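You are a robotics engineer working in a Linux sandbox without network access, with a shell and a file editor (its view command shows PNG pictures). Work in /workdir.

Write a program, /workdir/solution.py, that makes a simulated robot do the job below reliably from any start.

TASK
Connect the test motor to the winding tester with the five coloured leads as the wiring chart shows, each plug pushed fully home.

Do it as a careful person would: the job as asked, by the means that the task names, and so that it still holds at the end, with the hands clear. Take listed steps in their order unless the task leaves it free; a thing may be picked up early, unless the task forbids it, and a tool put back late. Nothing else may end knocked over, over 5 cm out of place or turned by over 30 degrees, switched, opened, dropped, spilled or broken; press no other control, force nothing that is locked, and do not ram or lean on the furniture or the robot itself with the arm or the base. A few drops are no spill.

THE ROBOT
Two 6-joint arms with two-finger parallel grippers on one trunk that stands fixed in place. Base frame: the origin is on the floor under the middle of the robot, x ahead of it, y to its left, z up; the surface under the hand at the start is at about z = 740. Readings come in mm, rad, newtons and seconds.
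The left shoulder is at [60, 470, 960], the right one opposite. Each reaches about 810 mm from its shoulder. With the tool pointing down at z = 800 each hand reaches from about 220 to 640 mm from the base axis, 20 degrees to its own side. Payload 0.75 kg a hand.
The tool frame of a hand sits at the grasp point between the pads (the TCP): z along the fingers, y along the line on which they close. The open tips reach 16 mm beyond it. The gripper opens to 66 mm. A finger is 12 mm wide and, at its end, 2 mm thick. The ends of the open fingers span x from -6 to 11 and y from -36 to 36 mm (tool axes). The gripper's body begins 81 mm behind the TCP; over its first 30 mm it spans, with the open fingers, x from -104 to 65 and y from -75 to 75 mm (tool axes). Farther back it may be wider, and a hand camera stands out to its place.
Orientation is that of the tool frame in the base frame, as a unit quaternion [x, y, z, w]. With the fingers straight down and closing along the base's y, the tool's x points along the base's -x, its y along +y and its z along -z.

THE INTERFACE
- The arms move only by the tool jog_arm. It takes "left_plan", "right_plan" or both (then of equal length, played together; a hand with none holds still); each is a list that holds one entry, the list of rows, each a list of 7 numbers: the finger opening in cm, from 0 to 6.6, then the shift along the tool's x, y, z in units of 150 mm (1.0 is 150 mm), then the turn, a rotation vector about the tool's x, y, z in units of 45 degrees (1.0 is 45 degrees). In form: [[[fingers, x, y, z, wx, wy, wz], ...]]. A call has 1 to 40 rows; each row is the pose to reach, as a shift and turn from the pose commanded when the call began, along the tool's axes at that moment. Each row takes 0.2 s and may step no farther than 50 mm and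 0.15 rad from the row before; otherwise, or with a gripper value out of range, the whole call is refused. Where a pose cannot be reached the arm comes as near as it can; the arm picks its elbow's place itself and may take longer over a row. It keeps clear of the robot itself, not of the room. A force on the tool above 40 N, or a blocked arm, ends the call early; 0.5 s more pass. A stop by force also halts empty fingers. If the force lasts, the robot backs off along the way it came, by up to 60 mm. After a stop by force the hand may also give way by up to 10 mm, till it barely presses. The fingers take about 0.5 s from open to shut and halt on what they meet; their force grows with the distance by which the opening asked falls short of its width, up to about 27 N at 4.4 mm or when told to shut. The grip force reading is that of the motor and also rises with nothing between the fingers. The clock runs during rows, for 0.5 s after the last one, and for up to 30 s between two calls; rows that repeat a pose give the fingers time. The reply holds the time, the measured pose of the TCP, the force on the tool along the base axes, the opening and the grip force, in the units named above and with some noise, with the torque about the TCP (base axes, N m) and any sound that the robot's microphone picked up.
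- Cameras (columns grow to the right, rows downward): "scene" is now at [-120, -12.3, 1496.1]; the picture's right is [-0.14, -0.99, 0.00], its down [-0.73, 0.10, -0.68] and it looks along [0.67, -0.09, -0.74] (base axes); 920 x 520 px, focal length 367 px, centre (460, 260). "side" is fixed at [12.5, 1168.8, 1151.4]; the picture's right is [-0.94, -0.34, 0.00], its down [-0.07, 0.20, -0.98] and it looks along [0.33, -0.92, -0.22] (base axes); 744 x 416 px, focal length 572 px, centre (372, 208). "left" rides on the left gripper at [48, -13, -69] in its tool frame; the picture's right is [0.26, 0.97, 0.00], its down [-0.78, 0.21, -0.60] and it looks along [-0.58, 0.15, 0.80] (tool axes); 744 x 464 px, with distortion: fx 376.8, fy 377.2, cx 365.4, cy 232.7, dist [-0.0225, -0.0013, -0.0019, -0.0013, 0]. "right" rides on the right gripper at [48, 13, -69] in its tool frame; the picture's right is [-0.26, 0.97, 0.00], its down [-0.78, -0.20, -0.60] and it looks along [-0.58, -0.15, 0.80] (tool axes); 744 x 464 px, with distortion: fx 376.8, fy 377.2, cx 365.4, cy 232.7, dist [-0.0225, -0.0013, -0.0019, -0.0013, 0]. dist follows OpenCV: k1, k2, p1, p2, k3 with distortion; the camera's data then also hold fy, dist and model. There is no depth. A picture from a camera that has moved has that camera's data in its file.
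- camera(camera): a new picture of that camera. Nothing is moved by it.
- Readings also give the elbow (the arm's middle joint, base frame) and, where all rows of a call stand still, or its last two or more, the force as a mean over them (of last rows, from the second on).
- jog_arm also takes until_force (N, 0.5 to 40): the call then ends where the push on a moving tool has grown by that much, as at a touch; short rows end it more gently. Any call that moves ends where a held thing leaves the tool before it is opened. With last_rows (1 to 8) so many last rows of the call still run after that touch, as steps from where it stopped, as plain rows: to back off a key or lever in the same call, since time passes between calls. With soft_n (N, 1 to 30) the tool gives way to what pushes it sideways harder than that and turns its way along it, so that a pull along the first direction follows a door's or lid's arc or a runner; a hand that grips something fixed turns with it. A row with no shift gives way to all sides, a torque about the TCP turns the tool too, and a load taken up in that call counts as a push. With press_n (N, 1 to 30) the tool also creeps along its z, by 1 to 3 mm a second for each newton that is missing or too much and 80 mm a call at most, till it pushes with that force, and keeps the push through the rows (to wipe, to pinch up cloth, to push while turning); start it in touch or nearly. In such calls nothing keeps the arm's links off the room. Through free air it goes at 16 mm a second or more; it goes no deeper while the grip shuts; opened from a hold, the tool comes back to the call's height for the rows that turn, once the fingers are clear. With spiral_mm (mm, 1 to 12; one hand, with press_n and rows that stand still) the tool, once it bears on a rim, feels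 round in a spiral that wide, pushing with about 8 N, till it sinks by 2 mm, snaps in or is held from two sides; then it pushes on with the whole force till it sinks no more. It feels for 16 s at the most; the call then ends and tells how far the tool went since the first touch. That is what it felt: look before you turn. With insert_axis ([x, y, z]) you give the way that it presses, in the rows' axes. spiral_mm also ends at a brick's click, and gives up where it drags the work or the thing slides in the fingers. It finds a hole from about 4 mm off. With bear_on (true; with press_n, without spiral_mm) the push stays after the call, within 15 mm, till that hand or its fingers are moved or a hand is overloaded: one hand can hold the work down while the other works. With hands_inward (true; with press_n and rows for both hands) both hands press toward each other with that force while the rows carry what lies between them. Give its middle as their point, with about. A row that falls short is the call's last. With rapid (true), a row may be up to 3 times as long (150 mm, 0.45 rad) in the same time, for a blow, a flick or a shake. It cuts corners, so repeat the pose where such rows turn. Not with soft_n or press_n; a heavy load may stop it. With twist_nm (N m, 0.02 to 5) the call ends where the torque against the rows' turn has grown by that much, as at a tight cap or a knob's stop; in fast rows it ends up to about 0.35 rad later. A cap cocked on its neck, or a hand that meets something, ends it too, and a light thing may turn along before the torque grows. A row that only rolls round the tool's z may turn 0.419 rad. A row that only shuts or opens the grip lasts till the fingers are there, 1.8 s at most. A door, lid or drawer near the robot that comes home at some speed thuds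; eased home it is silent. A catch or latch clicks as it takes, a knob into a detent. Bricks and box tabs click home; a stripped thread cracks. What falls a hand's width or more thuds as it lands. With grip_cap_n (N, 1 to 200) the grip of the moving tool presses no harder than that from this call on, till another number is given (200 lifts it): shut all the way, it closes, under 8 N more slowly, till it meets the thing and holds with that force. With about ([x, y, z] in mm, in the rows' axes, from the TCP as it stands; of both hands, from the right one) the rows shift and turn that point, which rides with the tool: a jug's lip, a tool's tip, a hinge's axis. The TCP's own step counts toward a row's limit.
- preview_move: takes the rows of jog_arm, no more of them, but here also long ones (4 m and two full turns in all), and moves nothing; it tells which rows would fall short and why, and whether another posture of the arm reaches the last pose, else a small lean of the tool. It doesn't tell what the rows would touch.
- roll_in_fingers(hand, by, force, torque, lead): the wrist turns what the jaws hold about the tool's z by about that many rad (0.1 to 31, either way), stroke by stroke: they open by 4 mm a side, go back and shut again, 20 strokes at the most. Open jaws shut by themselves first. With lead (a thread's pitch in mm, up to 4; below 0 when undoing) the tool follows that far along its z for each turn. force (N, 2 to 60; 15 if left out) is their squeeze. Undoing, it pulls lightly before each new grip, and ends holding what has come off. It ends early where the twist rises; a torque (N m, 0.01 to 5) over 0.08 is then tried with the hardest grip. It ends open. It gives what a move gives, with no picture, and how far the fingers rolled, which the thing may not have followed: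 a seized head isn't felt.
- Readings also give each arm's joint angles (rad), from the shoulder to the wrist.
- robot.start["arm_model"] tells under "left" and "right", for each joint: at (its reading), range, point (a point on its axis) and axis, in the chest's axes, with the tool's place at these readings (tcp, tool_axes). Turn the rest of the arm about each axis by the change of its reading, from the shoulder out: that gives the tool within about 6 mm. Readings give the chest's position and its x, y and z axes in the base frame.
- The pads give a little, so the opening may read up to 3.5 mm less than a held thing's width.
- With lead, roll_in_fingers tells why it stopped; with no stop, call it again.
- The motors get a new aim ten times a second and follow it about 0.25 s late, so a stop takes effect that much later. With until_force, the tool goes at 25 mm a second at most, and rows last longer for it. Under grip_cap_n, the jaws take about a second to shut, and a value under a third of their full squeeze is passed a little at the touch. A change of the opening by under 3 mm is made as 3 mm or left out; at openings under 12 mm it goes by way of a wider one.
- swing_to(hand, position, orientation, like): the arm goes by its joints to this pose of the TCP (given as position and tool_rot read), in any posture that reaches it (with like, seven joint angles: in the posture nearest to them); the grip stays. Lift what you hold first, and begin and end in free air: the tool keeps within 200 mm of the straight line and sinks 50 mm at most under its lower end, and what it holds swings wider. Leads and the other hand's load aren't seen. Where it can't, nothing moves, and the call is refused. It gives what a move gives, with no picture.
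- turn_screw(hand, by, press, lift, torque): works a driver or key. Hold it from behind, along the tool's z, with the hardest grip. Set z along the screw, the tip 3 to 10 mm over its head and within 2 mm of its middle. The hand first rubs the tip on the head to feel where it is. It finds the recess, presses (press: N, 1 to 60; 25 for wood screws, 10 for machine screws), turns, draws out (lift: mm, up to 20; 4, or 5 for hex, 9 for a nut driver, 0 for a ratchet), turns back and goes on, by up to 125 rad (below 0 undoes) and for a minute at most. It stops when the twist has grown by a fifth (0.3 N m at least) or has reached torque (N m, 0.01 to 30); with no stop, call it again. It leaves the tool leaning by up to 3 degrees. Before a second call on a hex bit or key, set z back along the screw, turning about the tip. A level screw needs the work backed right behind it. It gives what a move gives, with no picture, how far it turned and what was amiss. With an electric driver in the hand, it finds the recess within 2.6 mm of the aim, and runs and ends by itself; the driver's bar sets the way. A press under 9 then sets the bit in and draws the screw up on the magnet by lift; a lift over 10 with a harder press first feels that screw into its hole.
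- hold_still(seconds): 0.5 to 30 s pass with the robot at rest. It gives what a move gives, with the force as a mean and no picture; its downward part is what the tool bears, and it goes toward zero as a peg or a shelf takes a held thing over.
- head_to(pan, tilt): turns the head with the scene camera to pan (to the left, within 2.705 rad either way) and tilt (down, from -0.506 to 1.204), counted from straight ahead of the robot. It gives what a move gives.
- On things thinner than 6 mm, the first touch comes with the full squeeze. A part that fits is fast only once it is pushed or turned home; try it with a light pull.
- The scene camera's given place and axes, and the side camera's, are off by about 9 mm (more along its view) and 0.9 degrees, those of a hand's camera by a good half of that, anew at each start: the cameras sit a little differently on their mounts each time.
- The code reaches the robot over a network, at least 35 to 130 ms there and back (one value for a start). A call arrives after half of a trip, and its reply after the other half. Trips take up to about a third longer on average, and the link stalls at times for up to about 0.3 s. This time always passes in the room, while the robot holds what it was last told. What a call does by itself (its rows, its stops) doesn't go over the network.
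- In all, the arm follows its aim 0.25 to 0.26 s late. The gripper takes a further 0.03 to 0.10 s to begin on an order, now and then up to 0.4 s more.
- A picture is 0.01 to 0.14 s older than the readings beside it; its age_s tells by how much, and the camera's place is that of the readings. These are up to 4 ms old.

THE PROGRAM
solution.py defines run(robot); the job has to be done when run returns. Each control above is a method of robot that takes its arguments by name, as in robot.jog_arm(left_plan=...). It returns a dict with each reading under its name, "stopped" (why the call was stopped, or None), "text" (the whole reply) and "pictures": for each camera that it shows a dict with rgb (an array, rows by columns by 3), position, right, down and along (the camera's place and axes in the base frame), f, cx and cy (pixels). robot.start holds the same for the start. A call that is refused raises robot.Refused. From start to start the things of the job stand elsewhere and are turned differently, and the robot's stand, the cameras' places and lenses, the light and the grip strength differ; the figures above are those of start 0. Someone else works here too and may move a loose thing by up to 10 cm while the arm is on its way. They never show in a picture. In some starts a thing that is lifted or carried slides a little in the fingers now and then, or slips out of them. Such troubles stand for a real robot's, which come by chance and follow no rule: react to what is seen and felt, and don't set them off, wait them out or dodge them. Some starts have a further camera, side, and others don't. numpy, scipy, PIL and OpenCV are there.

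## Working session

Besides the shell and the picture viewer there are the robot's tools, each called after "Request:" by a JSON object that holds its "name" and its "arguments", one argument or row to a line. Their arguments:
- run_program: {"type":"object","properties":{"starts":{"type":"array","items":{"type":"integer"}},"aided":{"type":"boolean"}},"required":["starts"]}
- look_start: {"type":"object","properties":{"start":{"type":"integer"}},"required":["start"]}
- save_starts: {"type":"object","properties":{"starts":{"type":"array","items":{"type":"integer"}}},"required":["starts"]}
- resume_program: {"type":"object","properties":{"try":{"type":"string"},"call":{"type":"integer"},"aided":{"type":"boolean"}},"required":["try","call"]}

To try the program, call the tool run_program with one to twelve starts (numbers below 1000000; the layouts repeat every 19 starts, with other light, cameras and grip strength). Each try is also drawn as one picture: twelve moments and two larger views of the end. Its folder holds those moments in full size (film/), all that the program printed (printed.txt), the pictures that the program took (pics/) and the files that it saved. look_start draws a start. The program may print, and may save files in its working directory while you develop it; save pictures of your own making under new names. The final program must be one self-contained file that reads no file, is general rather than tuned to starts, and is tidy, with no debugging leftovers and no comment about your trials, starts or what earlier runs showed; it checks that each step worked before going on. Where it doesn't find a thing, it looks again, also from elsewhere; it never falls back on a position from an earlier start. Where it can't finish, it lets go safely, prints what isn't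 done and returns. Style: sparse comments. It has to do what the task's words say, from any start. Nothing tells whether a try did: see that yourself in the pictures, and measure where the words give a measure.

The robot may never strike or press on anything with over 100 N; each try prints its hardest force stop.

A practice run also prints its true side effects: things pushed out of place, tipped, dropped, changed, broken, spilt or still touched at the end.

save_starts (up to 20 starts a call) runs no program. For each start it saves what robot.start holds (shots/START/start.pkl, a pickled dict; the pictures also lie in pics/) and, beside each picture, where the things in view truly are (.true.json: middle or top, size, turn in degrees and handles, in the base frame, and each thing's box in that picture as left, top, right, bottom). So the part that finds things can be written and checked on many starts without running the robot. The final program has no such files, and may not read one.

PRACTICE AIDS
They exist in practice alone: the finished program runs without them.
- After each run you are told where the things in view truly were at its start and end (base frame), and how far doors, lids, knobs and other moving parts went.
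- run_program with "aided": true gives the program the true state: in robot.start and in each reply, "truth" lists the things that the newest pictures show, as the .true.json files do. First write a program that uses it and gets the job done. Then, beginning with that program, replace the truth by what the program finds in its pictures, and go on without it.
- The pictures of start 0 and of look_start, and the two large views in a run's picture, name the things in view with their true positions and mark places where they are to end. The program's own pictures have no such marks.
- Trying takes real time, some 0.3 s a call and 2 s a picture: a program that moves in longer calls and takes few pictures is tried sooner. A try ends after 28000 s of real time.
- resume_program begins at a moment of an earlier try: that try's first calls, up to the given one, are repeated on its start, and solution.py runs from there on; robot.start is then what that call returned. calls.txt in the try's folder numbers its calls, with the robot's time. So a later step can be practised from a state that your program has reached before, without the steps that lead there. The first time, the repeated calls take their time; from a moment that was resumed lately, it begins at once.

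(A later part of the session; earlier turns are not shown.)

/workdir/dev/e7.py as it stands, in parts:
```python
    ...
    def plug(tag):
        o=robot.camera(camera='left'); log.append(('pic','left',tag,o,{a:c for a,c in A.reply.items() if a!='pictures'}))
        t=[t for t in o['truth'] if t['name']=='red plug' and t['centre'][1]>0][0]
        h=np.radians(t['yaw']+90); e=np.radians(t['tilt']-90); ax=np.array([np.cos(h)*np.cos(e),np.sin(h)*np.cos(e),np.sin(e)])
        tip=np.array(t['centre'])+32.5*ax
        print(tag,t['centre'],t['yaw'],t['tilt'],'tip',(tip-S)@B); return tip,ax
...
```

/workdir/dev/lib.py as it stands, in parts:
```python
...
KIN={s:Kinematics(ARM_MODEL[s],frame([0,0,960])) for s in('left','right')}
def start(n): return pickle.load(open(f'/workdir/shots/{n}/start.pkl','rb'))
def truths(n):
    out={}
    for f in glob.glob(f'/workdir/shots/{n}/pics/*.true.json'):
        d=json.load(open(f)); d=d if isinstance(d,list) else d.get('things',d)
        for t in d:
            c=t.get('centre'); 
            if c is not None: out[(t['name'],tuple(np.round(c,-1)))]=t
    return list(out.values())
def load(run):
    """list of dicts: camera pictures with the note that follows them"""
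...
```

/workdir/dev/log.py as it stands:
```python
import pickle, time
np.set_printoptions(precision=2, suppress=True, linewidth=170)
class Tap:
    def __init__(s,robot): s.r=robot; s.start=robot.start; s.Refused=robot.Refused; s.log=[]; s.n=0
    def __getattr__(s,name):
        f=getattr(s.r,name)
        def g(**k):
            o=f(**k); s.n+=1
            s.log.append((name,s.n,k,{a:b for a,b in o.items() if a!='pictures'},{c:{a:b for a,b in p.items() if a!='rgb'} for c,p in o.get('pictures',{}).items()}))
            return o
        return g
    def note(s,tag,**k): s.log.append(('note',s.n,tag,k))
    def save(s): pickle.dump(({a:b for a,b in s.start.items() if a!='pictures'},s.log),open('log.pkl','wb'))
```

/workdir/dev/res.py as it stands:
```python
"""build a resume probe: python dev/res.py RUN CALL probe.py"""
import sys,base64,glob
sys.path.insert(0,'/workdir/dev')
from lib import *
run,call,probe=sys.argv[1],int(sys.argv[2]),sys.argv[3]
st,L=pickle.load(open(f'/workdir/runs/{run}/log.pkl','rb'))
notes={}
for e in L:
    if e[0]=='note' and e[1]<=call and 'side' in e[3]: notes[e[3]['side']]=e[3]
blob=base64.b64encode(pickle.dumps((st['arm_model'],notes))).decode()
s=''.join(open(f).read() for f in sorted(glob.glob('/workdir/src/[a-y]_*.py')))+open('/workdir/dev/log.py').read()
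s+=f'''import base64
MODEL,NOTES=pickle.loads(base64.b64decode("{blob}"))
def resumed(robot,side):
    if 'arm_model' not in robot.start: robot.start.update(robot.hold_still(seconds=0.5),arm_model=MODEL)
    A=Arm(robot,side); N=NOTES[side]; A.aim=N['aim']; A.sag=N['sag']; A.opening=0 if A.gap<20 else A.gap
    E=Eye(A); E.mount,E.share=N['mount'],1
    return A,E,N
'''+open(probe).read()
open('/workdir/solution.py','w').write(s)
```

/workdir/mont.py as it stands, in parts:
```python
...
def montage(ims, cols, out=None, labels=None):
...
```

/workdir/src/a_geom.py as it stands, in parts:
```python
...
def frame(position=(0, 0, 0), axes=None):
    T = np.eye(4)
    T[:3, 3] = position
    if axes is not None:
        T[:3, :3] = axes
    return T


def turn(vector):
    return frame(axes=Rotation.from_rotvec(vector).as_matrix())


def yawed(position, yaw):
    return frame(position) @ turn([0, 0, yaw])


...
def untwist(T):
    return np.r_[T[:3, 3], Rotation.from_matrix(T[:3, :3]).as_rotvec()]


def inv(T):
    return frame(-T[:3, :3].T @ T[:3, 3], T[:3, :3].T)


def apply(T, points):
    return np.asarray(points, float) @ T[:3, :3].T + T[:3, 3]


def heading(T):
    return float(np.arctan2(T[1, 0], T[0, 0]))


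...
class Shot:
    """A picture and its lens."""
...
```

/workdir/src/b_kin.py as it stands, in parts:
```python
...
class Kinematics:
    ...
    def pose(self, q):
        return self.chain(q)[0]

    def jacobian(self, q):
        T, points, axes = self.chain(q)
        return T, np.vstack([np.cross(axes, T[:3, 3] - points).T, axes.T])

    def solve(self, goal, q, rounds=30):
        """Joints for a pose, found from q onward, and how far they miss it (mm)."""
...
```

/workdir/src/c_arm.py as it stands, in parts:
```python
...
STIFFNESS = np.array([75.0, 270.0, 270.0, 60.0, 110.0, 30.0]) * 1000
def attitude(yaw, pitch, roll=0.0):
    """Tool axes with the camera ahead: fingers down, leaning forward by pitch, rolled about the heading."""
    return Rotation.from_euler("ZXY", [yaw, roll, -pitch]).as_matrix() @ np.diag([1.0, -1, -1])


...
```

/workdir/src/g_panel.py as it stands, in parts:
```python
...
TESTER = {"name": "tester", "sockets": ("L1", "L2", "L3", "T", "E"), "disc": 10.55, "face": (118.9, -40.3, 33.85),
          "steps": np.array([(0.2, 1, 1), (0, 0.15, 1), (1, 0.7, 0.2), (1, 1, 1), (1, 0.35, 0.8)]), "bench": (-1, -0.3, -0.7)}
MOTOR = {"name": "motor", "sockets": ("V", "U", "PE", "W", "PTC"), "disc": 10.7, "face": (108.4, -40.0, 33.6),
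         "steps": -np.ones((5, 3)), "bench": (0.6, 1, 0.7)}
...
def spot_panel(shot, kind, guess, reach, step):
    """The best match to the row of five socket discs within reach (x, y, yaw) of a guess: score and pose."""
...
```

```bash
cd /workdir && head -22 runs/012_start0/printed.txt | cut -c1-230; cd dev; python - <<'E'
from lib import *
st,L,P=load('012_start0')
ims=[cv2.imread(p['file']) for p in P]
print(len(ims))
montage([cv2.resize(ims[k][:300,220:560],None,fx=1.5,fy=1.5) for k in (3,5,8,12,-13,-11,-2,-1)],4,'../view/a.png')
for e in L:
    if e[0]=='jog_arm' and 'snap' in e[3]['text']: print({k:v for k,v in e[3].items() if not k.startswith(('left','right','truth'))})
E
```

```text
start 0.88 0.65 tip [-3.5  0.4  0.3] grip [-38.5   0.9  -0.5] held [-0.2 -0.1  0.2] [-0. -2. -1.] F [-1. -1. -0.] 14.6 [514.0, -135.0, 782.0] 84.0 93 ['taken']
align 0.85 0.67 tip [-7.7 -0.6 -1.3] grip [-42.7  -0.4  -1.5] held [-0.3 -0.1  0.5] [-0. -2. -1.] F [ 3.  3. -2.] 14.6 [510.0, -136.0, 780.0] 85.0 92 []
align 0.88 0.68 tip [-3.7  0.2  1.6] grip [-38.7   0.3   1.7] held [-0.3 -0.1  0.8] [-0. -2. -1.] F [-4. -3.  1.] 14.6 [514.0, -136.0, 783.0] 85.0 91 []
align 0.89 0.69 tip [-2.5 -0.   0.4] grip [-37.5   0.1   0.2] held [-0.2 -0.1  0.6] [-0. -2. -1.] F [-2. -2.  1.] 14.6 [515.0, -136.0, 782.0] 85.0 91 []
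push 0.0 0.88 0.68 tip [-1.7  0.2  0.4] grip [-36.7   0.3   0.3] held [-0.2 -0.1  0.6] [-0. -2. -1.] F [-3. -3.  1.] 14.6 [516.0, -136.0, 782.0] 85.0 91 []
push 1.5 0.91 0.72 tip [ 0.9 -1.   0.3] grip [-34.1  -0.9   0. ] held [-0.2 -0.1  0.4] [-0. -3. -1.] F [-3. -3.  0.] 14.6 [519.0, -138.0, 782.0] 85.0 91 []
push 1.5 0.91 0.73 tip [ 2.5 -0.1 -0.1] grip [-32.5  -0.   -0.2] held [-0.2 -0.1  0.5] [-0. -2. -1.] F [-3. -3.  1.] 14.6 [520.0, -137.0, 782.0] 85.0 91 []
push 1.5 0.90 0.76 tip [ 3.8  0.  -0.6] grip [-31.2   0.1  -0.5] held [-0.2 -0.1  0.3] [-0. -2. -1.] F [-4. -2.  0.] 14.6 [522.0, -137.0, 781.0] 85.0 91 []
push 1.5 0.90 0.76 tip [ 4.8  0.1 -0.5] grip [-30.2   0.2  -0.4] held [-0.2 -0.1  0.4] [-0. -2. -1.] F [-5. -3.  2.] 14.6 [523.0, -137.0, 781.0] 85.0 91 []
push 1.5 0.93 0.76 tip [ 4.9  0.1 -0.9] grip [-30.1   0.1  -0.5] held [-0.2 -0.   0.2] [-0. -2. -1.] F [-6. -3.  3.] 14.6 [523.0, -137.0, 781.0] 85.0 91 []
push 3.0 0.91 0.75 tip [ 5.6 -0.   0.1] grip [-29.3   0.1  -0.4] held [-0.2 -0.   0.7] [-0. -3. -1.] F [-6. -2. -0.] 14.6 [524.0, -137.0, 781.0] 85.0 91 []
push 3.0 0.89 0.76 tip [ 5.7  0.  -0.7] grip [-29.3   0.1  -0.2] held [-0.2 -0.   0.3] [-0. -2. -1.] F [-7. -3.  1.] 14.6 [524.0, -137.0, 782.0] 85.0 90 []
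push 4.5 0.88 0.77 tip [ 6.6  0.  -0.5] grip [-28.4   0.3  -0.2] held [-0.2 -0.   0.4] [-0. -2. -0.] F [-4.  1. -2.] 14.6 [525.0, -137.0, 782.0] 85.0 91 []
push 4.5 0.89 0.77 tip [ 8.9 -0.  -0.2] grip [-26.1   0.1  -0.3] held [-0.2 -0.   0.6] [-0. -2. -0.] F [-4.  1. -1.] 14.6 [527.0, -137.0, 781.0] 85.0 91 []
push 4.5 0.89 0.78 tip [ 9.1 -0.  -0.4] grip [-25.9   0.   -0.4] held [-0.2 -0.   0.4] [-0. -2. -0.] F [-5. -1. -1.] 14.6 [527.0, -137.0, 781.0] 85.0 91 []
push 6.0 0.91 0.76 tip [10.6 -0.1 -0.1] grip [-24.4  -0.1  -0.2] held [-0.1 -0.   0.6] [-0. -2. -0.] F [-5.  0. -1.] 14.6 [528.0, -138.0, 782.0] 85.0 91 []
push 6.0 0.86 0.78 tip [11.  -0.1  0.7] grip [-24.   -0.1  -0. ] held [-0.2 -0.1  1.1] [-0. -3. -0.] F [-8. -2. -0.] 14.6 [529.0, -138.0, 782.0] 85.0 91 []
push 7.5 0.85 0.78 tip [11.9 -0.1  0.8] grip [-23.1   0.    0.4] held [-0.2 -0.   1.1] [-0. -4. -0.] F [-9. -3.  0.] 14.6 [530.0, -138.0, 782.0] 85.0 90 []
push 7.5 0.86 0.78 tip [12.2 -0.1  0.7] grip [-22.8   0.    0.6] held [-0.2 -0.   1. ] [ 0. -4. -1.] F [-11.  -3.   0.] 14.6 [530.0, -138.0, 782.0] 85.0 90 []
push 9.0 0.85 0.77 tip [12.5 -0.   0.6] grip [-22.5  -0.2   0.6] held [-0.2 -0.   1. ] [-0. -4. -0.] F [-12.  -3.   3.] 14.6 [530.0, -138.0, 782.0] 85.0 90 []
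push 10.5 0.83 0.77 tip [12.8  0.   0.2] grip [-22.2  -0.    0.5] held [-0.3  0.   0.7] [ 0. -3. -0.] F [-15.  -4.   2.] 14.6 [531.0, -138.0, 782.0] 85.0 89 []
push 12.0 0.86 0.77 tip [13.7  0.   0. ] grip [-21.3   0.1   0.4] held [-0.3  0.   0.6] [-0. -3. -0.] F [-15.  -1.   2.] 14.6 [532.0, -138.0, 782.0] 85.0 90 []
35
{'stopped': None, 'text': "clock: 58.7\nleft_position: [469.3, 6.1, 905.7]\nleft_tool_rot: [0.957, 0.041, 0.288, -0.015]\nleft_wrist_force: [-1.0, 0.7, 0.7]\nleft_wrist_torque: [0.04, -0.01, 0.04]\nleft_finger_gap: 0.0\nleft_grip_force: 21.4\nleft_joint angles: [1.007, 0.845, 0.0, 0.869, -0.557, 1.196, -1.902]\nleft_elbow: [201.2, 247.0, 1114.9]\nright_position: [527.5, -137.7, 789.8]\nright_tool_rot: [0.967, -0.015, 0.254, 0.017]\nright_wrist_force: [-8.9, 0.9, -2.1]\nright_wrist_torque: [0.03, 0.21, 0.03]\nright_finger_gap: 14.6\nright_grip_force: 27.4\nright_joint angles: [0.745, 0.782, 0.0, 1.381, -0.593, 0.703, -1.962]\nright_elbow: [247.1, -298.0, 1131.1]\nright joints allow a turn about the tool's z of: [4.887, -1.047]\nchest position: [-0.1, 0.3, 959.8]\nchest axes: [[1.0, 0.0, 0.0001], [0.0, 1.0, 0.0], [-0.0001, 0.0, 1.0]]\nhead pan, tilt: [-0.14, 0.829]\nheard: snap", 'clock': 58.7, 'chest position': [-0.1, 0.3, 959.8], 'chest axes': [[1.0, 0.0, 0.0001], [0.0, 1.0, 0.0], [-0.0001, 0.0, 1.0]], 'head pan, tilt': [-0.14, 0.829], 'heard': 'snap'}
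```

View /workdir/view/a.png

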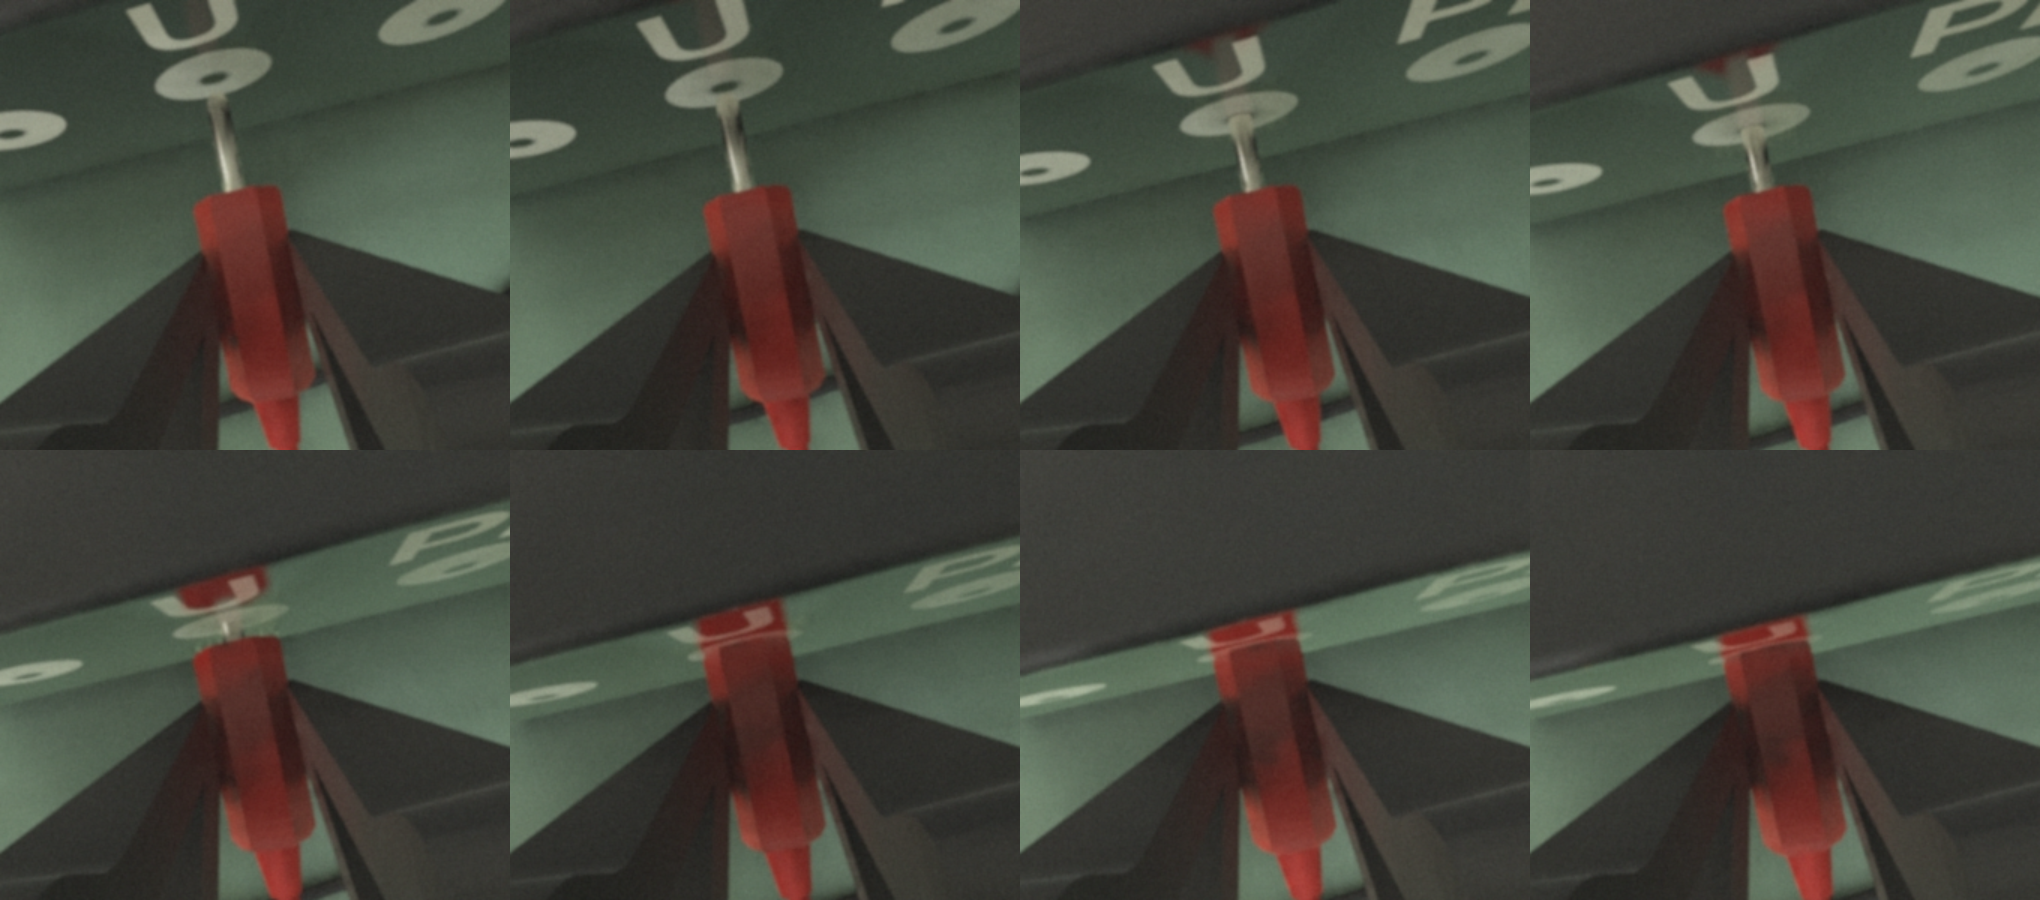

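```bash
cd /workdir
cd dev; python - <<'E'
from lib import *
st,L=pickle.load(open('../runs/012_start0/log.pkl','rb'))
N=[e for e in L if e[0]=='note']
k=KIN['right']
for e in N[-4:]:
    n=e[3]; d=untwist(inv(k.pose(n['q']))@k.pose(n['aim'])); print(e[2],((n['aim']-n['q'])*1e3).round(),np.linalg.norm(d[:3]).round(1),np.degrees(np.linalg.norm(d[3:])).round(1))
J=[e for e in L if e[0]=='jog_arm']
print(J[-1][2],J[-1][3]['text'],J[-2][3]['clock'])
print([round(b[3]['clock']-a[3]['clock'],1) for a,b in zip(J,J[1:])])
E
```

```text
push 22.5 [-107.  -14.  -44.  -35.  -14.  -11.] 70.9 5.9
push 24.0 [-115.  -12.  -53.  -31.   -7.  -13.] 75.9 6.4
push 25.5 [-121.  -16.  -47.  -39.  -15.   -8.] 79.8 6.8
push 27.0 [0. 0. 0. 0. 0. 0.] 0.0 0.0
{'right_plan': [[[0.0, 0.021779823283002316, 0.01957087755576481, 0.010337223551683034, -0.005958103219911585, 0.010158188866604752, 0.0033726683839841462], [0.0, 0.021779823283002316, 0.01957087755576481, 0.010337223551683034, -0.005958103219911585, 0.010158188866604752, 0.0033726683839841462]]]} clock: 72.1
left_position: [469.0, 5.6, 905.4]
left_tool_rot: [0.957, 0.041, 0.287, -0.014]
left_wrist_force: [-0.4, -0.3, 0.7]
left_wrist_torque: [0.04, -0.02, -0.01]
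left_finger_gap: 0.0
left_grip_force: 21.4
left_joint angles: [1.009, 0.845, 0.0, 0.869, -0.557, 1.196, -1.902]
left_elbow: [201.2, 247.0, 1114.9]
right_position: [530.6, -138.4, 790.3]
right_tool_rot: [0.971, -0.013, 0.236, 0.023]
right_wrist_force: [1.3, -0.6, -0.8]
right_wrist_torque: [0.06, -0.07, 0.01]
right_finger_gap: 14.6
right_grip_force: 27.3
right_joint angles: [0.733, 0.798, 0.0, 1.332, -0.527, 0.75, -2.04]
right_elbow: [250.9, -298.0, 1127.0]
right joints allow a turn about the tool's z of: [5.061, -0.873]
chest position: [0.1, 0.3, 959.8]
chest axes: [[1.0, 0.0, -0.0001], [0.0, 1.0, 0.0], [0.0001, 0.0, 1.0]]
head pan, tilt: [-0.14, 0.829]
stops so far: 1
stopped in row 2 (right hand): the arm was blocked; the commanded pose is now the measured one 70.8
[0.9, 0.8, 1.1, 1.1, 1.0, 1.1, 1.1, 1.0, 1.1, 1.0, 1.2, 1.1, 1.0, 1.1, 1.1, 1.0, 1.1, 1.1, 1.1, 1.1, 1.3, 1.0, 1.1, 1.1, 1.3, 1.1, 1.1, 1.1, 1.0, 1.1, 1.1, 1.1, 1.3]
```

```bash
cd /workdir/dev; python - <<'E'
from lib import *
for n in range(19):
    T=truths(n); st=start(n); sh=Shot(st['pictures']['scene'])
    P={}
    for kind,s,name,off in((TESTER,1,'winding tester',85),(MOTOR,-1,'test motor',90)):
        t=[t for t in T if t['name']==name]
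        if t: P[s]=yawed([*t[0]['centre'][:2],780],np.radians(t[0]['yaw']+90))@frame([-off,0,0]); src='T'; size=t[0]['size']
        else:
            sc,P[s]=spot_panel(sh,kind,frame([540,s*140,780]),(90,200,.42),3); src='%.2f'%sc
        D=[]
        for t in T:
            if 'plug' in t['name'] and s*t['centre'][1]>0:
                p=apply(inv(P[s]),t['centre']); D.append((round(-p[0]),round(s*p[1]),t['name'][:3],round(t['yaw']-np.degrees(heading(P[s])))))
        print(n,kind['name'],src,P[s][:2,3].round(),round(np.degrees(heading(P[s]))),sorted(D)[:3],size)
E
```

```text
Traceback (most recent call last):
  File "<stdin>", line 14, in <module>
NameError: name 'size' is not defined. Did you mean: 'slice'?
```

```bash
cd /workdir/dev; python - <<'E'
from lib import *
ims=[]
for run in ('010_start1','010_start8'):
    st,L,P=load(run); im=cv2.imread(P[0]['file']); ims.append(cv2.resize(im[130:400,200:640],None,fx=2,fy=2,interpolation=cv2.INTER_CUBIC))
ims+=[cv2.resize(cv2.imread(f'../shots/{n}/pics/000_{c}.png'),(880,540)) for n,c in((0,'left'),(0,'right'))]
montage(ims,2,'../view/a.png')
E
```

```text
(no output)
```

View /workdir/view/a.png

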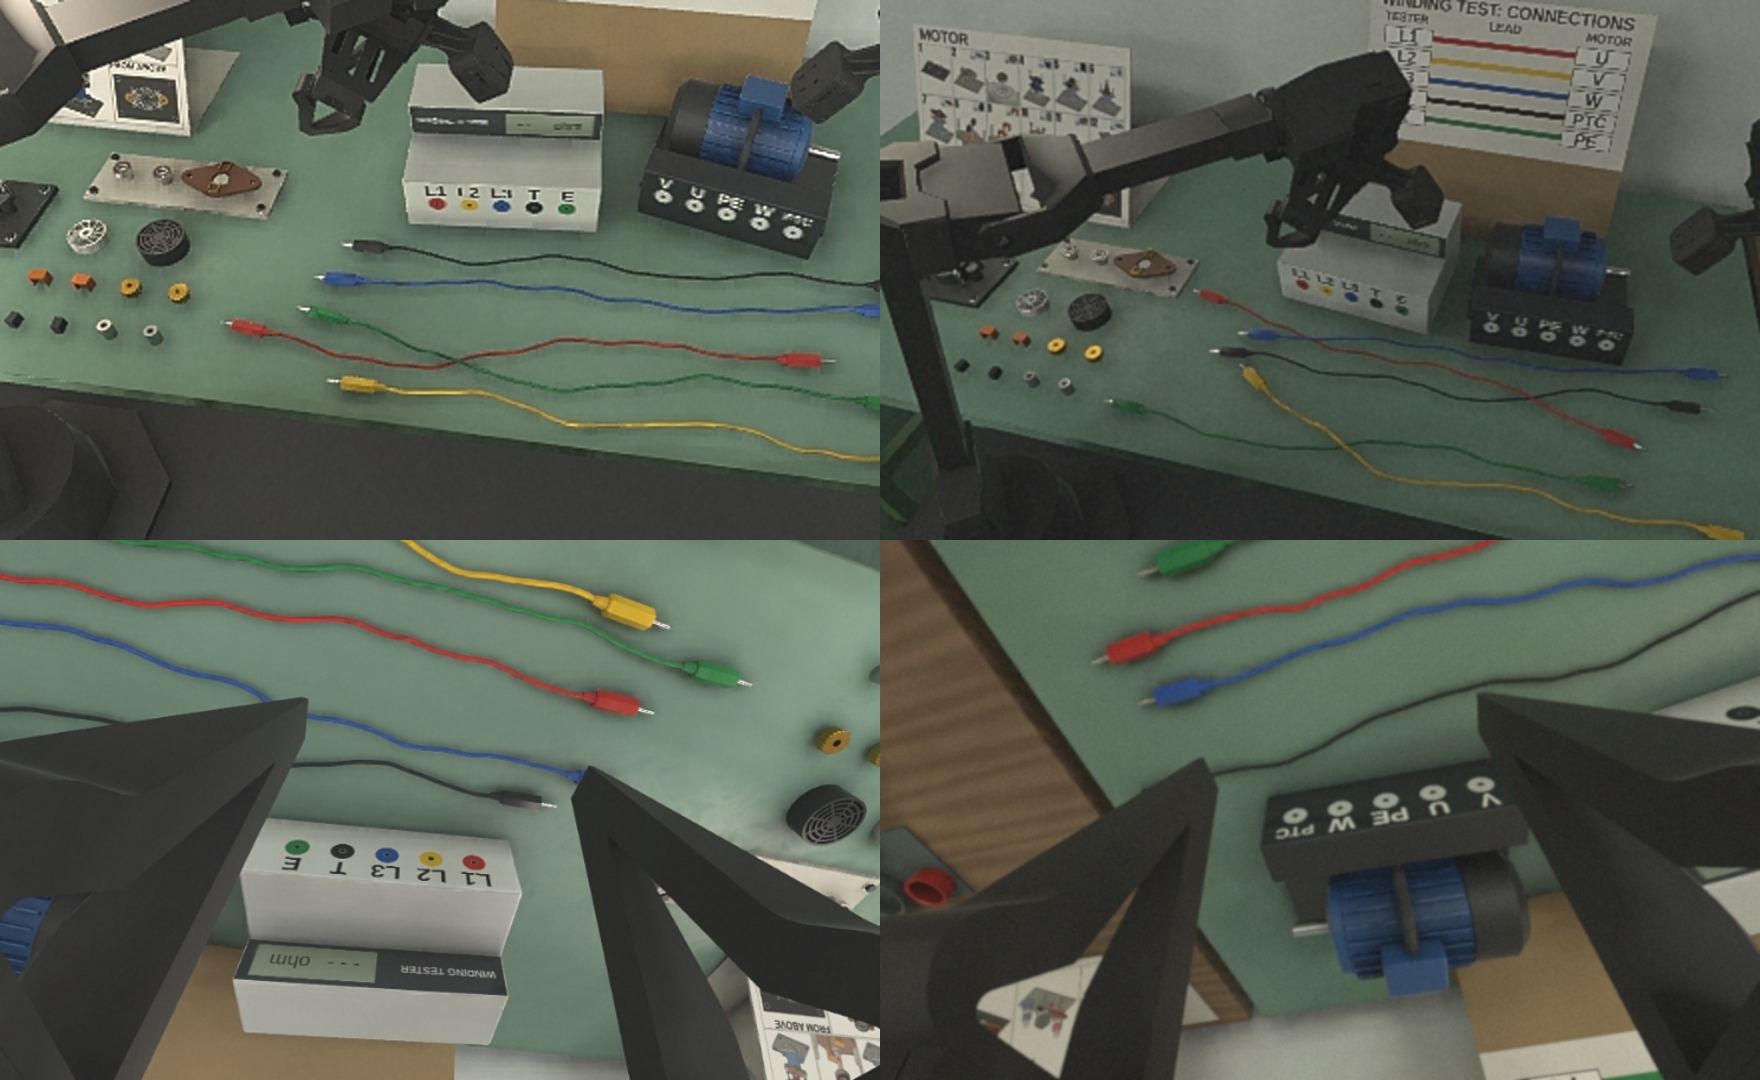

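```bash
cd /workdir/dev; python - <<'E'
from lib import *
for n in range(19):
    T=truths(n); st=start(n); sh=Shot(st['pictures']['scene'])
    P={}
    for kind,s,name,off in((TESTER,1,'winding tester',85),(MOTOR,-1,'test motor',90)):
        t=[t for t in T if t['name']==name]; size=''
        if t: P[s]=yawed([*t[0]['centre'][:2],780],np.radians(t[0]['yaw']+90))@frame([-off,0,0]); src='T'; size=t[0]['size'] if n<3 else ''
        else:
            sc,P[s]=spot_panel(sh,kind,frame([540,s*140,780]),(90,200,.42),3); src='%.2f'%sc
        D=[]
        for t in T:
            if 'plug' in t['name'] and s*t['centre'][1]>0:
                p=apply(inv(P[s]),t['centre']); D.append((round(-p[0]),round(s*p[1]),t['name'][:3],round(t['yaw']-np.degrees(heading(P[s])))))
        print(n,kind['name'],src,P[s][:2,3].round(),round(np.degrees(heading(P[s]))),sorted(D)[:2],size)
E
```

```text
0 tester 0.88 [556. 144.] 6 [(66, 121, 'bla', -4), (94, 184, 'blu', -8)] 
0 motor T [ 546. -179.] -5 [(28, 208, 'bla', 7), (117, 155, 'blu', 3)] [240.0, 180.0, 140.0]
1 tester 0.94 [520. 123.] 4 [(49, 184, 'bla', -2), (101, 207, 'blu', 0)] 
1 motor T [ 541. -134.] -14 [(6, 211, 'bla', 16), (48, 201, 'blu', 18)] [240.0, 180.0, 140.0]
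2 tester T [552. 177.] 5 [(39, 152, 'bla', -8), (102, 253, 'blu', -4)] [240.0, 170.0, 124.0]
2 motor 0.91 [ 559. -151.] -8 [(70, 175, 'bla', 5), (104, 84, 'blu', 9)] 
3 tester 0.90 [526. 231.] -8 [(79, 124, 'bla', 10), (130, 76, 'blu', 8)] 
3 motor T [ 505. -105.] 1 [(24, 171, 'bla', 1), (96, 211, 'blu', -1)] 
4 tester 0.93 [568. 138.] 0 [(108, 172, 'bla', 4), (160, 142, 'blu', 2)] 
4 motor T [ 509. -160.] 5 [(21, 168, 'bla', -1), (98, 193, 'blu', -3)] 
5 tester T [547. 129.] 11 [(26, 161, 'bla', -9), (69, 224, 'blu', -10)] 
5 motor 0.96 [ 514. -163.] 14 [(48, 190, 'bla', -12), (98, 123, 'blu', -13)] 
6 tester 0.91 [532. 129.] -6 [(66, 137, 'blu', -15), (89, 144, 'bla', 10)] 
6 motor T [ 552. -168.] 6 [(75, 184, 'bla', -3), (156, 176, 'blu', -5)] 
7 tester 0.85 [553. 138.] 4 [(64, 195, 'bla', -5), (113, 142, 'blu', -6)] 
7 motor T [ 518. -195.] -5 [(46, 122, 'bla', 4), (95, 184, 'blu', 3)] 
8 tester 0.82 [526. 261.] -4 [(39, 226, 'red', -7), (88, 118, 'blu', 11)] 
8 motor T [510. -30.] 2 [(-3, 221, 'blu', 5), (58, 192, 'bla', 1)] 
9 tester 0.91 [532. 162.] -6 [(70, 103, 'bla', 7), (130, 79, 'blu', 6)] 
9 motor T [ 541. -125.] 3 [(65, 241, 'bla', -2), (140, 255, 'blu', -3)] 
10 tester 0.82 [541. 111.] -6 [(63, 285, 'red', -4), (91, 157, 'bla', 8)] 
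10 motor T [ 555. -185.] -4 [(8, 176, 'bla', 10), (94, 57, 'red', 3)] 
11 tester 0.94 [538.  99.] 4 [(53, 150, 'bla', -3), (87, 195, 'blu', -4)] 
11 motor T [ 521. -238.] -6 [(21, 161, 'bla', 7), (67, 124, 'blu', 6)] 
12 tester T [529.  86.] 10 [(-14, 233, 'bla', -13), (70, 264, 'yel', -20)] 
12 motor 0.92 [ 523. -163.] -6 [(38, 164, 'bla', 3), (81, 127, 'blu', 18)] 
13 tester 0.97 [565. 228.] 6 [(65, 213, 'bla', -5), (112, 304, 'blu', -17)] 
13 motor T [545. -53.] -5 [(39, 159, 'bla', 6), (137, 197, 'red', 7)] 
14 tester T [553.  69.] -9 [(63, 167, 'bla', 5), (148, 127, 'blu', 10)] 
14 motor 0.97 [ 514. -229.] -10 [(13, 171, 'bla', 6), (45, 198, 'blu', 11)] 
15 tester 0.85 [568. 165.] 0 [(44, 203, 'bla', -3), (146, 254, 'blu', -5)] 
15 motor T [ 518. -154.] 3 [(38, 116, 'bla', -6), (144, 148, 'red', -2)] 
16 tester T [536.   1.] 6 [(27, 184, 'bla', 16), (35, 295, 'red', -7)] 
16 motor 0.96 [ 532. -229.] -2 [(1, 201, 'blu', 9), (46, 204, 'bla', 15)] 
17 tester 0.89 [511. 141.] 6 [(39, 234, 'blu', -22), (42, 105, 'bla', 13)] 
17 motor T [ 509. -174.] 1 [(53, 207, 'bla', 0), (72, 95, 'blu', -2)] 
18 tester T [518. 183.] -5 [(19, 246, 'blu', -2), (75, 131, 'bla', 3)] 
18 motor 0.99 [ 520. -109.] -6 [(61, 218, 'bla', 2), (102, 101, 'blu', -18)] 
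```

```bash
cd /workdir/dev && cat > k7.py <<'E'
from lib import *
rad=np.radians
LEAN=rad(32); GRASP=frame([-21,0,9.2],attitude(0,LEAN))
kin=KIN['left']
for name,(x,y,yaw) in {'16':(536,1,6),'14':(553,69,-9),'12':(529,86,10),'8m':(510,30,-2),'13m':(545,53,5),'8t':(526,261,-4),'11m':(521,238,6),'worst':(560,0,14)}.items():
    for sy in ((-80,-40,0) if y<200 else (80,)):
        out=[]
        for roll in range(30,-51,-5):
            G=yawed([x,y,781],rad(yaw))@frame([0,sy,0])@turn([rad(roll),0,0])@GRASP
            q,m=kin.solve(G,np.array([.6,.3,1.3,-.5,1.0,-1.8]),60)
            J=kin.jacobian(q)[1]; C=J@np.diag(1/STIFFNESS)@J.T
            d=np.degrees(q)
            if m<1 and d[1]<66 and d[4]>20: out.append((roll,round(d[1]),round(d[2]),round(d[4])))
        print(name,sy,'mm/N',np.linalg.norm(C[:3,:3]@[np.cos(rad(yaw)),np.sin(rad(yaw)),0]).round(1),out[0] if out else None,out[-1] if out else None)
E
python k7.py
```

```text
16 -80 mm/N 5.9 (-35, 65, 47, 27) (-35, 65, 47, 27)
16 -40 mm/N 5.2 (-20, 63, 46, 41) (-30, 58, 59, 25)
16 0 mm/N 4.5 (-5, 63, 43, 56) (-25, 52, 68, 25)
14 -80 mm/N 3.7 (0, 63, 44, 52) (-20, 54, 65, 26)
14 -40 mm/N 3.3 (15, 65, 41, 64) (-20, 49, 74, 20)
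14 0 mm/N 2.9 (25, 63, 46, 67) (-15, 46, 79, 21)
12 -80 mm/N 4.8 (-5, 65, 39, 60) (-30, 52, 71, 21)
12 -40 mm/N 4.2 (5, 63, 44, 65) (-25, 47, 79, 22)
12 0 mm/N 3.7 (20, 65, 41, 78) (-20, 43, 86, 23)
8m -80 mm/N 4.5 (-10, 63, 44, 49) (-25, 55, 63, 26)
8m -40 mm/N 4.0 (5, 65, 40, 63) (-20, 51, 71, 27)
8m 0 mm/N 3.5 (15, 63, 45, 68) (-20, 45, 81, 21)
13m -80 mm/N 4.9 (-15, 65, 40, 48) (-30, 57, 60, 24)
13m -40 mm/N 4.3 (-5, 62, 46, 54) (-25, 52, 69, 24)
13m 0 mm/N 3.8 (10, 64, 42, 67) (-20, 48, 77, 24)
8t 80 mm/N 1.4 (30, 34, 109, 41) (10, 28, 115, 20)
11m 80 mm/N 1.8 (30, 37, 103, 51) (5, 28, 115, 25)
worst -80 mm/N 6.5 None None
worst -40 mm/N 6.0 (-30, 65, 43, 36) (-40, 61, 56, 20)
worst 0 mm/N 5.3 (-15, 64, 42, 51) (-30, 56, 63, 27)
```

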